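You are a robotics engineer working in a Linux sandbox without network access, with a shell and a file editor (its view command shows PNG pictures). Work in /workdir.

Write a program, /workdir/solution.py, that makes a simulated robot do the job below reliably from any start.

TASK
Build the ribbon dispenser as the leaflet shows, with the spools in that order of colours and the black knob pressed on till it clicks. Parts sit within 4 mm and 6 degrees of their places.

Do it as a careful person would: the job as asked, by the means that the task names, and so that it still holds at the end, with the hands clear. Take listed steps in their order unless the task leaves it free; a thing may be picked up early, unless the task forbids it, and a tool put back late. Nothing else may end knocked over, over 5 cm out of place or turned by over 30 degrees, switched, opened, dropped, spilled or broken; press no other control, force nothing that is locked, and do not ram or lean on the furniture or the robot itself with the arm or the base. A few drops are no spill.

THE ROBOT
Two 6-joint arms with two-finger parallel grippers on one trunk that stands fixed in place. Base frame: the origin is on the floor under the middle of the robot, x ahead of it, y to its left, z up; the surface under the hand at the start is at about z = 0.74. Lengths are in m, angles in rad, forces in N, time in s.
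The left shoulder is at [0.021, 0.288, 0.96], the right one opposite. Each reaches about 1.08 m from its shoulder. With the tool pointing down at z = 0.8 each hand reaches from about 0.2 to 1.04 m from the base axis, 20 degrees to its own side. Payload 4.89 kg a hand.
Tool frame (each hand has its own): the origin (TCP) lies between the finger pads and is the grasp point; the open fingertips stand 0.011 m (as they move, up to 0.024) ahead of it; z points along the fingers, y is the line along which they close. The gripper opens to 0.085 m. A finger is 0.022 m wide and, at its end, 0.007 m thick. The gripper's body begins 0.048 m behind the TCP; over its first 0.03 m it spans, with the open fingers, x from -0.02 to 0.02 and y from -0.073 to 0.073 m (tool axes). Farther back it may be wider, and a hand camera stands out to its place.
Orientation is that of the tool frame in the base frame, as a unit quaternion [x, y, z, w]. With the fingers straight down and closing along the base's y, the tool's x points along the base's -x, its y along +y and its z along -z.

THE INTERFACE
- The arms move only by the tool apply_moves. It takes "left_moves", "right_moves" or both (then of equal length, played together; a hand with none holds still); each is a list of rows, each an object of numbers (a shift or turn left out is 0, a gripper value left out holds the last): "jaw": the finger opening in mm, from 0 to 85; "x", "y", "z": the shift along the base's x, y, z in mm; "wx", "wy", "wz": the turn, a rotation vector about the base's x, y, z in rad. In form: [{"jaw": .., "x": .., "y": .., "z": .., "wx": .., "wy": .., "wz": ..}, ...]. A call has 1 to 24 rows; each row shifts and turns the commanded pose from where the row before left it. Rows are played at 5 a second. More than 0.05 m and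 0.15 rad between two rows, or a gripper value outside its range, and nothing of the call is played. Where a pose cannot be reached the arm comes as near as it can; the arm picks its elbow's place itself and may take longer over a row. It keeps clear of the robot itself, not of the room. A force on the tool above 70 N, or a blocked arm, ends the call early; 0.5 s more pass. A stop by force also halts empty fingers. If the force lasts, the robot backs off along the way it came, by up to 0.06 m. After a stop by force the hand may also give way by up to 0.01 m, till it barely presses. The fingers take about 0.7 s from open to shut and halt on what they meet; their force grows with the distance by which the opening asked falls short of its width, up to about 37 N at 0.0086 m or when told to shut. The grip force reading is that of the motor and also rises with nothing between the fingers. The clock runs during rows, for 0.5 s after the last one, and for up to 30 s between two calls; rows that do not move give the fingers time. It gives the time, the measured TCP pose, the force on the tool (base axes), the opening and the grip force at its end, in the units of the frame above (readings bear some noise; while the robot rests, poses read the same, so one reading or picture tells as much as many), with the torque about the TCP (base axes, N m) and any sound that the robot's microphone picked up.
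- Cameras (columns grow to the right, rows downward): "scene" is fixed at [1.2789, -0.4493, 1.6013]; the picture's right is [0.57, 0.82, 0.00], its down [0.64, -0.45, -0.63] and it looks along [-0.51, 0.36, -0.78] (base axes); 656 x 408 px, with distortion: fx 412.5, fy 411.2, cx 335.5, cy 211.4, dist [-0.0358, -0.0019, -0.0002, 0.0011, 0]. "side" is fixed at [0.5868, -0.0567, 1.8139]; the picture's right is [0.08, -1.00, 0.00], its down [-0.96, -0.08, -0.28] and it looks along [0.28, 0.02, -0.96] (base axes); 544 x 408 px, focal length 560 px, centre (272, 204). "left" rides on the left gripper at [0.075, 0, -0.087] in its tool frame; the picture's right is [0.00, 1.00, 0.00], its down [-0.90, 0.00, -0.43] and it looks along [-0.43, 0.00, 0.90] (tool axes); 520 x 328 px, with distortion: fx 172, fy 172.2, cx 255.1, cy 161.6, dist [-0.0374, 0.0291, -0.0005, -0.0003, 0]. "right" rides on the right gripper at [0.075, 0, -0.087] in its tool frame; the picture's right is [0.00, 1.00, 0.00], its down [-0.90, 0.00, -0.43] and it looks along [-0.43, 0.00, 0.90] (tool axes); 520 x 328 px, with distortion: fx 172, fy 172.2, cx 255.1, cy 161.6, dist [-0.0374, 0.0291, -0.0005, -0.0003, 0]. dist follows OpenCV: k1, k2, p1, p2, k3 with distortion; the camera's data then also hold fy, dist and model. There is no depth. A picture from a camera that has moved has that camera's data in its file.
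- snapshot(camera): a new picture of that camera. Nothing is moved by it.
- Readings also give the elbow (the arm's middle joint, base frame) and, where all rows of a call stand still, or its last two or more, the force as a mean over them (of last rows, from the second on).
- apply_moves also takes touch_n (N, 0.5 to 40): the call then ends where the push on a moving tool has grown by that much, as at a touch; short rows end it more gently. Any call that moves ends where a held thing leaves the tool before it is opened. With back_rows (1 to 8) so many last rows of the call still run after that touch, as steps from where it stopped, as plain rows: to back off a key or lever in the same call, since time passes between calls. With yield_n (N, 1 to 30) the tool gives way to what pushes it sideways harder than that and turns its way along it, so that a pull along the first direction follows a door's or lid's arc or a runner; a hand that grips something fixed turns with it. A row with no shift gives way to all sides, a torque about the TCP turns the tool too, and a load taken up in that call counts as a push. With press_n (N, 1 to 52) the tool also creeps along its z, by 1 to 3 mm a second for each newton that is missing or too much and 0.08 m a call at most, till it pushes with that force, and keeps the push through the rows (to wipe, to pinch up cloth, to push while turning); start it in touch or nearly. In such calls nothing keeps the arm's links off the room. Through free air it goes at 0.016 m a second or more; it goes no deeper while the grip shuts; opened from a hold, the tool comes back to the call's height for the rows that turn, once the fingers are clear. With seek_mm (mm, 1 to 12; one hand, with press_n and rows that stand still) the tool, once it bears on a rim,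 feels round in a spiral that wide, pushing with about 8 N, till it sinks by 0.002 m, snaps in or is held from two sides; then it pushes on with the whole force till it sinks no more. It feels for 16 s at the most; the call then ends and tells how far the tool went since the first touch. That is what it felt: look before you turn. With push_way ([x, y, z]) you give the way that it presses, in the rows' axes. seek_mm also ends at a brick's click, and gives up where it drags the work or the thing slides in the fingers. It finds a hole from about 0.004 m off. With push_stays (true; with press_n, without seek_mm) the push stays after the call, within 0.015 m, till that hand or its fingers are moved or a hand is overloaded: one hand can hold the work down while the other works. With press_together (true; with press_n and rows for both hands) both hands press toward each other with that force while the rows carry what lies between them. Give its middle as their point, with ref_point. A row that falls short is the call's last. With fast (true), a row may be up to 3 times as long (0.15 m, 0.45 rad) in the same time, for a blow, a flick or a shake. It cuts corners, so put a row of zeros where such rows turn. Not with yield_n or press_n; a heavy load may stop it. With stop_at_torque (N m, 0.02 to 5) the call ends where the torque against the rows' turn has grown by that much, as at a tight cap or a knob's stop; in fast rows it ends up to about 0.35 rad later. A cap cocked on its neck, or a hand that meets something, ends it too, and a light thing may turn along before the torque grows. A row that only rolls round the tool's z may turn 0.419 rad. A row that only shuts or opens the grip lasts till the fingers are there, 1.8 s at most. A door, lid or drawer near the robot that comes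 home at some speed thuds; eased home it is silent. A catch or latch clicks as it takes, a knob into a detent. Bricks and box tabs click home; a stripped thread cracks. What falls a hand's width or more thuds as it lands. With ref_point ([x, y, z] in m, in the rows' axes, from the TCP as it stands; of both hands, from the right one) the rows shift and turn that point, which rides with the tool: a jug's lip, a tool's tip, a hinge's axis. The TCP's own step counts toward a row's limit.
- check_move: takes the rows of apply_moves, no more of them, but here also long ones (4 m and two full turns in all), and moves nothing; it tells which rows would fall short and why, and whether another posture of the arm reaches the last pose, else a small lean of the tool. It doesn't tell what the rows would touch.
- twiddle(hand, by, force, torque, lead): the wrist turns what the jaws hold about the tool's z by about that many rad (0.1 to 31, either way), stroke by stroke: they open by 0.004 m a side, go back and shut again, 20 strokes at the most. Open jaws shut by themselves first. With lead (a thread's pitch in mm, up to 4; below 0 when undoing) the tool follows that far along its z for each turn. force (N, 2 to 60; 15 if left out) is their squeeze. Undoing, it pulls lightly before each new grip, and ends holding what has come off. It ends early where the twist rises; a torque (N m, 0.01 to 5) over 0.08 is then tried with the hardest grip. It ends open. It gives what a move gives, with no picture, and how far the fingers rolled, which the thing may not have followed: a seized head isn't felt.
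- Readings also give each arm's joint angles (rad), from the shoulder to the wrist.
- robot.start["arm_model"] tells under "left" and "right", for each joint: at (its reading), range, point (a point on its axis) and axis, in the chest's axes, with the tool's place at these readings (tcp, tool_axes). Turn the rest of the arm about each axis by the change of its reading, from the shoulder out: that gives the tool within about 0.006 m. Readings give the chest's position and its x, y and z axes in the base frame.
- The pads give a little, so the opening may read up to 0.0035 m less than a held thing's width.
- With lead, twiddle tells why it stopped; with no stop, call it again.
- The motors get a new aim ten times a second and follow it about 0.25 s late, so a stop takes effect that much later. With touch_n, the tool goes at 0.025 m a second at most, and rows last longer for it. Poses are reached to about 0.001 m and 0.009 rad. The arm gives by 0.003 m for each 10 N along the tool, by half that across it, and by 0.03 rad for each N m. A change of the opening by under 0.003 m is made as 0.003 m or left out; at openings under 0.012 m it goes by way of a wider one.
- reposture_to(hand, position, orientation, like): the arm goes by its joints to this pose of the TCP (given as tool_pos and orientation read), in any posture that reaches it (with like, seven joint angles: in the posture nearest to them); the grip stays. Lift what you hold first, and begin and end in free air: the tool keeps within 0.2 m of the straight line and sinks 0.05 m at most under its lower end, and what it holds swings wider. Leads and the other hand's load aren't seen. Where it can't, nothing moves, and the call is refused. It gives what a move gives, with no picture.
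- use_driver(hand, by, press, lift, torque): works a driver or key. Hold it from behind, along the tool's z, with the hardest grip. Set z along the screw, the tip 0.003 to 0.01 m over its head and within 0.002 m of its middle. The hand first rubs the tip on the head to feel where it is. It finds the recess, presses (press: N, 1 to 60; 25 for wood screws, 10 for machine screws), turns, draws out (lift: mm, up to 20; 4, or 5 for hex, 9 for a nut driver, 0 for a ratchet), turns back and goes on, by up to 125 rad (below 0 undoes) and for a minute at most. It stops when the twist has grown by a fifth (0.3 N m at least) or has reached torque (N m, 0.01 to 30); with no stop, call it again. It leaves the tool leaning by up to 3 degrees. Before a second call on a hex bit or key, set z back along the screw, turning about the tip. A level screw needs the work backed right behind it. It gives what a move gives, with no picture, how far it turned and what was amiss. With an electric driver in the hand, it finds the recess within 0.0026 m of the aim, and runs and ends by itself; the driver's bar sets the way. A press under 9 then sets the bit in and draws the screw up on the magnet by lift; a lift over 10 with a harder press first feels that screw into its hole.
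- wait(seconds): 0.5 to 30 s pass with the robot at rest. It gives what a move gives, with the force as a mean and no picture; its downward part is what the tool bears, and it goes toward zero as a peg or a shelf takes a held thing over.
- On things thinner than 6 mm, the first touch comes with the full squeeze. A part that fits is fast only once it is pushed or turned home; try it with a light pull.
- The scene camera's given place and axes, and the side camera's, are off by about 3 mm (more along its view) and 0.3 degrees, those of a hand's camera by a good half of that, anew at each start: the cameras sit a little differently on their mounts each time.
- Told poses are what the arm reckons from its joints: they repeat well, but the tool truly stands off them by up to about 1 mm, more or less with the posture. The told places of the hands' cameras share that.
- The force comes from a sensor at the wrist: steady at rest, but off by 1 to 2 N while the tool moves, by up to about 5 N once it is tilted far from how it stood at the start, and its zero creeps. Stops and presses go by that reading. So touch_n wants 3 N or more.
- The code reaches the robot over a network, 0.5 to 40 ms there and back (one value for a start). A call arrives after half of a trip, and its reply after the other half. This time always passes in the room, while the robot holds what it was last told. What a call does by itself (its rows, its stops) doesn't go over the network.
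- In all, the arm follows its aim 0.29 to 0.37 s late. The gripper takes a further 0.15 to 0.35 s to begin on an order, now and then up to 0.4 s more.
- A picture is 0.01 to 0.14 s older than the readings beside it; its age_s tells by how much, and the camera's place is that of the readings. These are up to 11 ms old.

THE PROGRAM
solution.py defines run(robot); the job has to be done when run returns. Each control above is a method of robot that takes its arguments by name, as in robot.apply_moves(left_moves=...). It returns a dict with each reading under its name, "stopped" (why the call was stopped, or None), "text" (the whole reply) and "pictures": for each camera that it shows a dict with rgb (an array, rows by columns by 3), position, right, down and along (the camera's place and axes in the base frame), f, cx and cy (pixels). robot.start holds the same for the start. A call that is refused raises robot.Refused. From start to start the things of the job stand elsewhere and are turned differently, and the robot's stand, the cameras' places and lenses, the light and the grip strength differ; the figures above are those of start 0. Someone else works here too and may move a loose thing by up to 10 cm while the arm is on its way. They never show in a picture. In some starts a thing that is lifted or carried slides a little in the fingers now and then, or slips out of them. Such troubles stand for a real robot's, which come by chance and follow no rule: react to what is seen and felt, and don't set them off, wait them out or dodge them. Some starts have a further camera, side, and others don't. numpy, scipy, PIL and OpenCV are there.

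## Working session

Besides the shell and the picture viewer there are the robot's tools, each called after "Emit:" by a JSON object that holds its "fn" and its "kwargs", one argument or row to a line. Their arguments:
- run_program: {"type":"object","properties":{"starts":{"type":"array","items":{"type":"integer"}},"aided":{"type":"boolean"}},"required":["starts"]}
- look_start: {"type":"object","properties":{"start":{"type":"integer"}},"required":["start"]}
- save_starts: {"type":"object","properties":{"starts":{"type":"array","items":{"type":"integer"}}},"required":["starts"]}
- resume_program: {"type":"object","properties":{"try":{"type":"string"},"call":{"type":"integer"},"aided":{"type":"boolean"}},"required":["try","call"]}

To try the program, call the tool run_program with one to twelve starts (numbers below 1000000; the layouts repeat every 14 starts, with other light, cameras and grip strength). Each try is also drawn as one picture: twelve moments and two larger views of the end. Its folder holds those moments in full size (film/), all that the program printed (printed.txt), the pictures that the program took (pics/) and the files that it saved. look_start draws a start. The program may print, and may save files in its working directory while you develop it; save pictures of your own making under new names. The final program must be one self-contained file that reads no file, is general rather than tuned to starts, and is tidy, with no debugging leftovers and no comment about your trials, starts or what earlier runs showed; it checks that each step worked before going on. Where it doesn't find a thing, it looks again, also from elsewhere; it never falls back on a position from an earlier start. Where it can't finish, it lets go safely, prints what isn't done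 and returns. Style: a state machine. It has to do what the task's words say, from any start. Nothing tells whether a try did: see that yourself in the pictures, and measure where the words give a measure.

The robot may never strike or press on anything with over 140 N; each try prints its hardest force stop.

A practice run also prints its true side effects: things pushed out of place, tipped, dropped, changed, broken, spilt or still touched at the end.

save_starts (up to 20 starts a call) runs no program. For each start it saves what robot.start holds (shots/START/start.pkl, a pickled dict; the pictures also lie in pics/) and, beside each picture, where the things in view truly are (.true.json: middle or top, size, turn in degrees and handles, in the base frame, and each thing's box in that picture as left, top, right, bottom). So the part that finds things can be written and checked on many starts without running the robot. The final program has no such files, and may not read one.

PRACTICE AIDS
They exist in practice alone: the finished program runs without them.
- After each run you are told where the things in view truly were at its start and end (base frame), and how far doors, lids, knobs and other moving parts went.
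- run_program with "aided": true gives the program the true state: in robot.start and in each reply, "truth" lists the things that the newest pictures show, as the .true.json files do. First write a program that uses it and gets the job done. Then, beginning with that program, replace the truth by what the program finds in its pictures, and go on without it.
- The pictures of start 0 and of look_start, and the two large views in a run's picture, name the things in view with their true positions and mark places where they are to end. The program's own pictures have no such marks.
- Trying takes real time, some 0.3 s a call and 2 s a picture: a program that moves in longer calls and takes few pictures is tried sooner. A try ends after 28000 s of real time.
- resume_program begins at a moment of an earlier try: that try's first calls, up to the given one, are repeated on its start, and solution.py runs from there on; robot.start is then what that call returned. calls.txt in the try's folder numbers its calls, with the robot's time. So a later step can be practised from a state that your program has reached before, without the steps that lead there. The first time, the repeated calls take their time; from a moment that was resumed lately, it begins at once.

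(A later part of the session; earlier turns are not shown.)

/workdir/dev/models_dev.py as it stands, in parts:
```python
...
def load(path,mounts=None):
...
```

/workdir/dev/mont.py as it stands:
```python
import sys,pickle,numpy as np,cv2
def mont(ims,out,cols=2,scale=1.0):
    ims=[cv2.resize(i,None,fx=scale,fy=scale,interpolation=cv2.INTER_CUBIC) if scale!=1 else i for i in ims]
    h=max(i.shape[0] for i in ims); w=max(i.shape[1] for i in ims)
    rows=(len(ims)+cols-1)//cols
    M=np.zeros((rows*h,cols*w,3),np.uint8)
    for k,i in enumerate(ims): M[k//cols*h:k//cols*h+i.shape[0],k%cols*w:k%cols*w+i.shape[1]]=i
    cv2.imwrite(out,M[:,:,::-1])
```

```bash
cd /workdir && ls runs/006_start0 runs/006_start0/film && cat runs/006_start0/notes.txt && cat runs/006_start0/calls.txt | cut -c1-160 | tail -130
```

```text
runs/006_start0:
calls.txt
film
film.png
log.pkl
notes.txt
pics
printed.txt
solution.py

runs/006_start0/film:
00_0s.png
01_19s.png
02_33s.png
03_58s.png
04_75s.png
05_101s.png
06_121s.png
07_149s.png
08_181s.png
09_234s.png
10_262s.png
11_294s.png
7 base share 0.96 n 963 at [861.5 -36.8 758.4] v0 d [ 1.5 -0.8 -1.6] [ 0.1 -0.3 -0.3]
8 base share 0.96 n 1790 at [861.5 -36.8 758.5] v1 d [-0.1 -0.1  0.1] [ 0.2 -0.2  0. ]
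13 closed base 48.1 [-0.2 -0.6  0.8]
36 calibrate share 0.91 n 4655 at [754.3 -29.9 759.3] v2 d [-1.   1.1  0.4] [-0. -0. -0.] [-0.6 -1.1 -1.2] [-6.5  2.   4.3]
53 calibrate share 0.00 n 0 at [754.3 -29.9 759.3] v7 d [0. 0. 0.] [0. 0. 0.] [-0. -0. -0.] [0. 0. 0.]
58 left cheek share 0.87 n 182 at [ 914.4 -234.4  758.8] v12 d [-0.6 -2.4  0.8] [-1.8 -0.2 -0.8]
60 left cheek share 0.88 n 318 at [ 914.  -234.3  758.8] v13 d [-0.4  0.1 -0. ] [-0.2 -0.4 -0. ]
64 closed left cheek 11.8 [0.3 0.4 0.6]
72 base share 0.93 n 853 at [754.5 -31.2 758. ] v14
72 helper base share 0.90 n 584 at [754.7 -30.  759.7] v15 d [0.2 1.2 1.6] [-0.1 -0.   0.1]
72 held left cheek share 0.75 n 192 at [756.8  39.6 782.5] v15 d [ 0.2 -0.6 -5.9] [ 0.8 -0.9  0.1]
75 over [-0.1  0.6 15.5] [ 0.4  3.5 -0.6]
77 down True [-0.2  0.4 13.4] [ 0.   0.1 -0.3]
95 seek [-1.5 -1.6  0.6] [ 6.3 -0.6  7.3] ['the right tool went since the first touch: [-0.001, -0.0021, -0.0005]']
103 right cheek share 0.94 n 195 at [ 913.5 -296.3  758.2] v17 d [-1.5 -4.3  0.2] [ 1.  -0.5 -0. ]
105 right cheek share 0.80 n 292 at [ 913.4 -296.3  759.5] v18 d [-0.1  0.   1.2] [-1.  -0.1 -0.4]
109 closed right cheek 11.8 [0.7 0.2 0.9]
117 base share 0.92 n 728 at [753.2 -32.4 758.3] v19
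117 helper base share 0.82 n 722 at [753.7 -31.6 759.2] v20 d [0.5 0.8 0.9] [ 0.1  0.  -0.2]
117 held right cheek share 0.86 n 209 at [ 751.4 -100.6  782. ] v20 d [ 0.8  0.3 -0.7] [-0.1  0.1  1.1]
121 over [-0.4  0.3 13.1] [-1.3  7.9  6.7]
123 down True [0.2 0.2 2.1] [0.3 0.2 1.3]
140 seek [1.3 1.6 0.5] [-5.6  5.   7.3] ['the right tool went since the first touch: [0.0013, 0.0013, -0.001]']
147 purple spool share 0.92 n 211 at [794.4 323.  759.4] v22 d [-1.6 -0.   2.4] [ 0. -0. -0.]
149 purple spool share 0.89 n 415 at [794.7 323.  758.7] v23 d [ 0.2  0.1 -0.8] [-0.1 -0.4 -0.5]
154 closed purple spool 52.2 [0.2 0.  0.3]
166 held purple spool share 0.62 n 281 at [763.2 116.8 834.3] v25 d [-2.1 -2.6 -0.8] [-0.8  0.4 -0.6]
173 closed purple spool 51.4 [ 4.2 -0.1  0.8]
184 base share 0.94 n 706 at [756.2 -32.1 757.1] v26
184 held purple spool share 0.79 n 169 at [772.7  17.4 840.2] v26 d [ 0.3  0.6 -3.2] [-2.9 -0.   1.3]
188 over [-0.1  0.9 55.7] [-2.7  0.2 16.4] [-1.   0.   0.1]
189 down True [-0.1  0.5 47.1] [ 1.  -0.1  0.1]
210 seek [ 0.5  1.7 -1.6] [5.  0.8 6.8] ['the right tool went since the first touch: [-0.0005, 0.0, -0.0003]']
215 red spool share 1.00 n 229 at [907.6 230.2 758.7] v27 d [-1.4  0.2  1.7] [-0.4  0.3 -0. ]
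216 red spool share 0.97 n 452 at [907.7 230.  758.3] v28 d [ 0.1 -0.2 -0.4] [0.1 0.2 0. ]
221 closed red spool 51.1 [0.  0.3 0.3]
231 held red spool share 0.54 n 242 at [767.5 117.2 834.2] v30 d [-1.5 -2.4  0.2] [ 2.2 -0.4  0.6]
238 closed red spool 51.4 [2.1 0.1 0.9]
248 base share 0.93 n 235 at [757.6 -30.5 757.1] v31
248 held red spool share 0.87 n 202 at [770.5 -87.1 842.8] v31 d [ 0.3 -1.2  1.2] [-2.2 -0.  -0.9]
252 over [ 0.2 -0.7 55.9] [ 3.1  0.4 12.4] [-1. -0.  0.]
256 down True [ 0.2 -0.4  1.8] [0.1 0.3 1.4]
261 teal spool share 0.94 n 216 at [850.5 141.4 757.9] v32 d [-1.5  0.4  0.9] [ 0.7 -0.1 -0. ]
262 teal spool share 0.91 n 424 at [850.7 141.2 757.6] v33 d [ 0.1 -0.2 -0.3] [-0.2  0.3 -0.2]
267 closed teal spool 52.2 [ 0.3 -0.4  0.4]
277 held teal spool share 0.58 n 258 at [765.8 118.8 833. ] v35 d [-3.1 -1.2 -1. ] [ 0.2  1.  -1.5]
285 closed teal spool 51.4 [ 3.8 -0.8  0.6]
294 TROUBLE right hand: stopped in row 4 (right hand): the held thing left the tool; the commanded pose is now the measured one
39 57.8 s snapshot
40 59.5 s apply_moves
41 59.5 s snapshot
42 60.5 s apply_moves
43 62.3 s apply_moves
44 63.8 s apply_moves
45 64.8 s apply_moves
46 68.9 s apply_moves
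47 71.5 s apply_moves
48 71.5 s snapshot
49 71.8 s snapshot
50 72.8 s apply_moves
51 73.7 s apply_moves
52 74.5 s apply_moves
53 75.4 s apply_moves
54 76.8 s apply_moves
55 95.0 s apply_moves
56 96.9 s apply_moves
57 97.9 s apply_moves
58 97.9 s snapshot
59 100.6 s apply_moves
60 103.3 s apply_moves
61 103.3 s snapshot
62 105.0 s apply_moves
63 105.1 s snapshot
64 106.0 s apply_moves
65 108.0 s apply_moves
66 109.3 s apply_moves
67 110.3 s apply_moves
68 114.0 s apply_moves
69 116.8 s apply_moves
70 116.8 s snapshot
71 117.0 s snapshot
72 118.1 s apply_moves
73 118.9 s apply_moves
74 119.7 s apply_moves
75 120.6 s apply_moves
76 122.8 s apply_moves
77 140.1 s apply_moves
78 141.7 s apply_moves
79 142.8 s apply_moves
80 142.8 s snapshot
81 145.4 s apply_moves
82 147.2 s apply_moves
83 147.3 s snapshot
84 149.0 s apply_moves
85 149.0 s snapshot
86 149.9 s apply_moves
87 151.8 s apply_moves
88 153.9 s apply_moves
89 154.9 s apply_moves
90 160.4 s apply_moves
91 162.2 s apply_moves
92 165.7 s apply_moves
93 165.7 s snapshot
94 165.7 s snapshot
95 166.7 s apply_moves
96 168.8 s apply_moves
97 169.6 s apply_moves
98 170.5 s apply_moves
99 171.3 s apply_moves
100 173.4 s apply_moves
101 174.6 s apply_moves
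102 175.7 s apply_moves
103 181.2 s apply_moves
104 182.1 s apply_moves
105 184.1 s apply_moves
106 184.2 s snapshot
107 185.2 s apply_moves
108 186.1 s apply_moves
109 186.9 s apply_moves
110 187.7 s apply_moves
111 189.2 s apply_moves
112 209.6 s apply_moves
113 211.3 s apply_moves
114 212.3 s apply_moves
115 214.7 s apply_moves
116 214.7 s snapshot
117 215.8 s apply_moves
118 215.9 s snapshot
119 216.8 s apply_moves
120 218.7 s apply_moves
121 220.7 s apply_moves
122 221.8 s apply_moves
123 227.2 s apply_moves
124 229.1 s apply_moves
125 231.1 s apply_moves
126 231.1 s snapshot
127 231.1 s snapshot
128 232.1 s apply_moves
129 234.1 s apply_moves
130 235.0 s apply_moves
131 235.8 s apply_moves
132 236.7 s apply_moves
133 238.5 s apply_moves
134 239.8 s apply_moves
135 240.8 s apply_moves
136 246.1 s apply_moves
137 248.5 s apply_moves
138 248.5 s snapshot
139 249.6 s apply_moves
140 250.4 s apply_moves
141 251.3 s apply_moves
142 252.1 s apply_moves
143 255.9 s apply_moves
144 257.1 s apply_moves
145 258.2 s apply_moves
146 260.7 s apply_moves
147 260.7 s snapshot
148 261.8 s apply_moves
149 261.8 s snapshot
150 262.8 s apply_moves
151 264.9 s apply_moves
152 266.7 s apply_moves
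153 267.8 s apply_moves
154 273.2 s apply_moves
155 275.3 s apply_moves
156 277.1 s apply_moves
157 277.1 s snapshot
158 277.2 s snapshot
159 278.2 s apply_moves
160 280.2 s apply_moves
161 281.1 s apply_moves
162 281.9 s apply_moves
163 282.8 s apply_moves
164 284.8 s apply_moves
165 286.1 s apply_moves
166 287.1 s apply_moves
167 292.6 s apply_moves
168 293.9 s apply_moves
```

View /workdir/runs/006_start0/film.png

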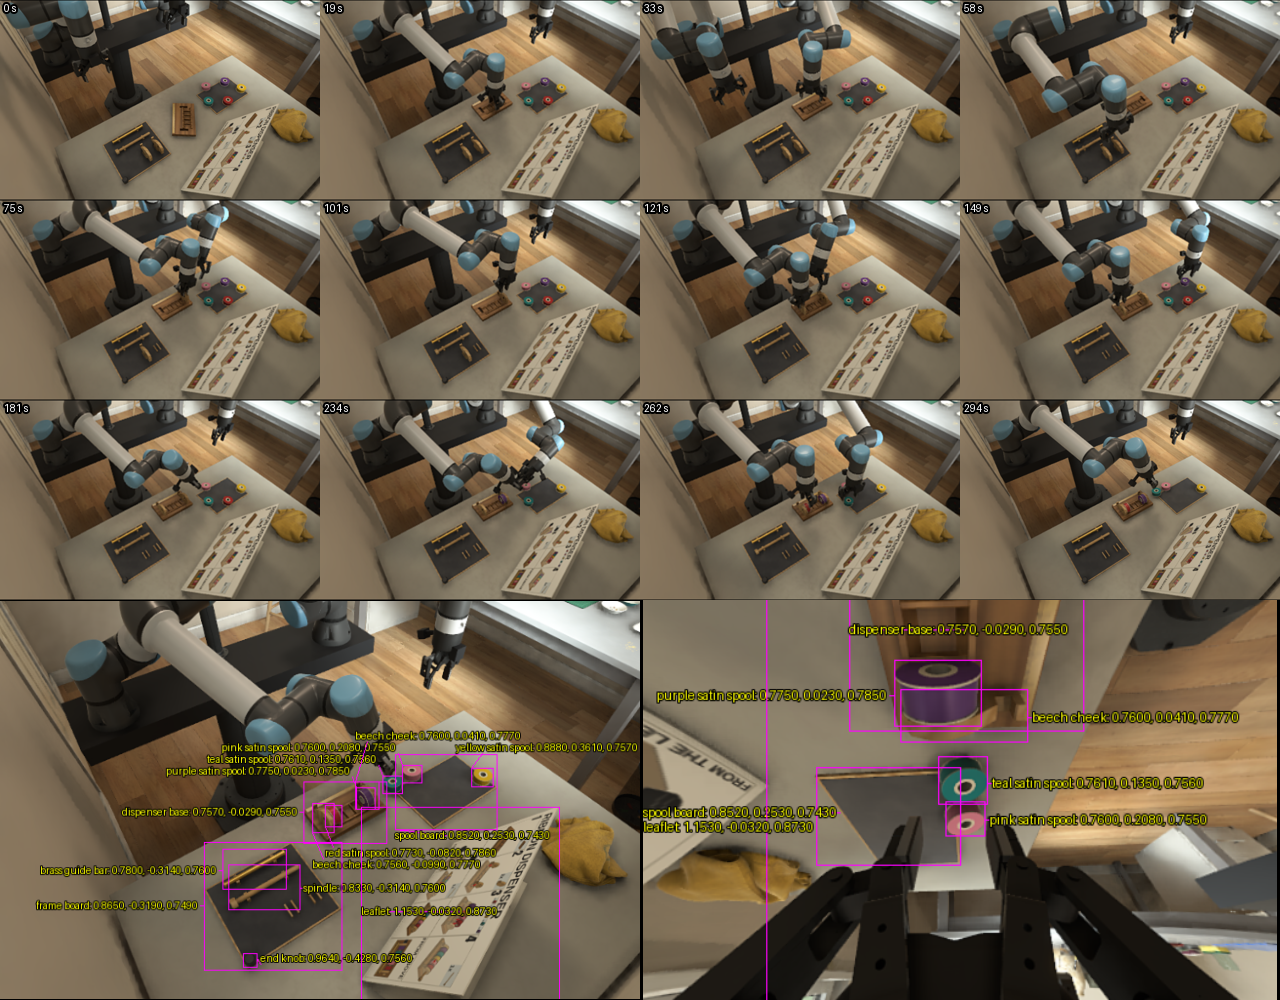

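```bash
cd /workdir && cat runs/006_start0/printed.txt | tail -20; python3 - <<'E'
import pickle,numpy as np
L=pickle.load(open('runs/006_start0/log.pkl','rb'))
r=L[20]['read']; print(r.keys()); print(r['text'][:1500])
for t in L[20]['truth'][:30]: print(t)
E
```

```text
right hand: stopped in row 4 (right hand): the held thing left the tool; the commanded pose is now the measured one
dict_keys(['stopped', 'text', 't', 'left_tool_pos', 'left_orientation', 'left_contact_force', 'left_ft_torque', 'left_grip_width', 'left_finger_force', 'left_joint angles', 'left_elbow', 'right_tool_pos', 'right_orientation', 'right_contact_force', 'right_ft_torque', 'right_grip_width', 'right_finger_force', 'right_joint angles', 'right_elbow', "left joints allow a turn about the tool's z of", 'chest position', 'chest axes', 'truth'])
t: 116.8
left_tool_pos: [0.7253, -0.0204, 0.8734]
left_orientation: [0.552, 0.793, -0.148, 0.209]
left_contact_force: [0.0, -0.5, 1.0]
left_ft_torque: [0.15, 0.07, 0.01]
left_grip_width: 0.0851
left_finger_force: 0.2
left_joint angles: [0.291, 0.717, 0.0, 1.477, 2.52, 1.161, -0.857]
left_elbow: [0.326, 0.333, 1.2799]
right_tool_pos: [0.7532, -0.1004, 0.8229]
right_orientation: [-0.004, 1.0, 0.001, -0.01]
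right_contact_force: [0.4, -0.2, 0.3]
right_ft_torque: [0.04, 0.06, 0.0]
right_grip_width: 0.0118
right_finger_force: 36.9
right_joint angles: [0.253, 0.815, 0.0, 1.244, 2.044, 1.564, 0.244]
right_elbow: [0.358, -0.336, 1.251]
left joints allow a turn about the tool's z of: [2.094, -3.84]
chest position: [0.0001, -0.0001, 0.9599]
chest axes: [[1.0, -0.0001, 0.0], [0.0001, 1.0, 0.0], [0.0, 0.0, 1.0]]
{'name': 'dispenser base', 'centre': [0.754, -0.032, 0.755], 'size': [0.192, 0.114, 0.031], 'yaw': -91.0, 'tilt': 0, 'foot_top_z': [0.74, 0.771]}
{'name': 'purple satin spool', 'centre': [0.796, 0.323, 0.757], 'size': [0.052, 0.052, 0.022], 'yaw': -57.0, 'tilt': 0, 'foot_top_z': [0.746, 0.768]}
{'name': 'teal satin spool', 'centre': [0.852, 0.141, 0.757], 'size': [0.052, 0.052, 0.022], 'yaw': -79.0, 'tilt': 0, 'foot_top_z': [0.746, 0.768]}
{'name': 'yellow satin spool', 'centre': [0.888, 0.361, 0.757], 'size': [0.052, 0.052, 0.022], 'yaw': 167.0, 'tilt': 0, 'foot_top_z': [0.746, 0.768]}
{'name': 'pink satin spool', 'centre': [0.76, 0.208, 0.755], 'size': [0.052, 0.052, 0.022], 'yaw': 63.0, 'tilt': 10, 'foot_top_z': [0.738, 0.773]}
{'name': 'red satin spool', 'centre': [0.909, 0.23, 0.757], 'size': [0.052, 0.052, 0.022], 'yaw': -5.0, 'tilt': 0, 'foot_top_z': [0.746, 0.768]}
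{'name': 'beech cheek', 'centre': [0.756, 0.038, 0.777], 'size': [0.012, 0.086, 0.062], 'yaw': -91.0, 'tilt': 0, 'foot_top_z': [0.746, 0.808]}
{'name': 'beech cheek', 'centre': [0.753, -0.1, 0.8], 'size': [0.012, 0.086, 0.062], 'yaw': -89.0, 'tilt': 1, 'foot_top_z': [0.769, 0.832]}
{'name': 'spindle', 'centre': [0.833, -0.314, 0.76], 'size': [0.024, 0.024, 0.18], 'yaw': -1.0, 'tilt': 90, 'foot_top_z': [0.746, 0.774]}
{'name': 'brass guide bar', 'centre': [0.78, -0.314, 0.76], 'size': [0.018, 0.018, 0.162], 'yaw': 179.0, 'tilt': 90, 'foot_top_z': [0.749, 0.77]}
{'name': 'end knob', 'centre': [0.964, -0.428, 0.756], 'size': [0.025, 0.025, 0.02], 'yaw': 131.0, 'tilt': 0, 'foot_top_z': [0.746, 0.766]}
{'name': 'frame board', 'centre': [0.865, -0.319, 0.749], 'size': [0.24, 0.22, 0.018], 'yaw': -91.0, 'tilt': 0, 'foot_top_z': [0.74, 0.758]}
{'name': 'spool board', 'centre': [0.852, 0.253, 0.743], 'size': [0.25, 0.165, 0.006], 'yaw': -90.0, 'tilt': 0, 'foot_top_z': [0.74, 0.746]}
{'name': 'leaflet', 'centre': [1.153, -0.032, 0.873], 'size': [0.42, 0.193, 0.265], 'yaw': -72.0, 'tilt': 0, 'foot_top_z': [0.74, 1.005]}
```

```bash
cd /workdir/dev && python3 - <<'E'
import pickle,numpy as np,cv2
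from mont import mont
L=pickle.load(open('../runs/006_start0/log.pkl','rb'))
mont([L[i]['pic']['rgb'] for i in (12,14,15,20,24,25)],'../v/a.png',2,1.3)
E
```

```text
(no output)
```

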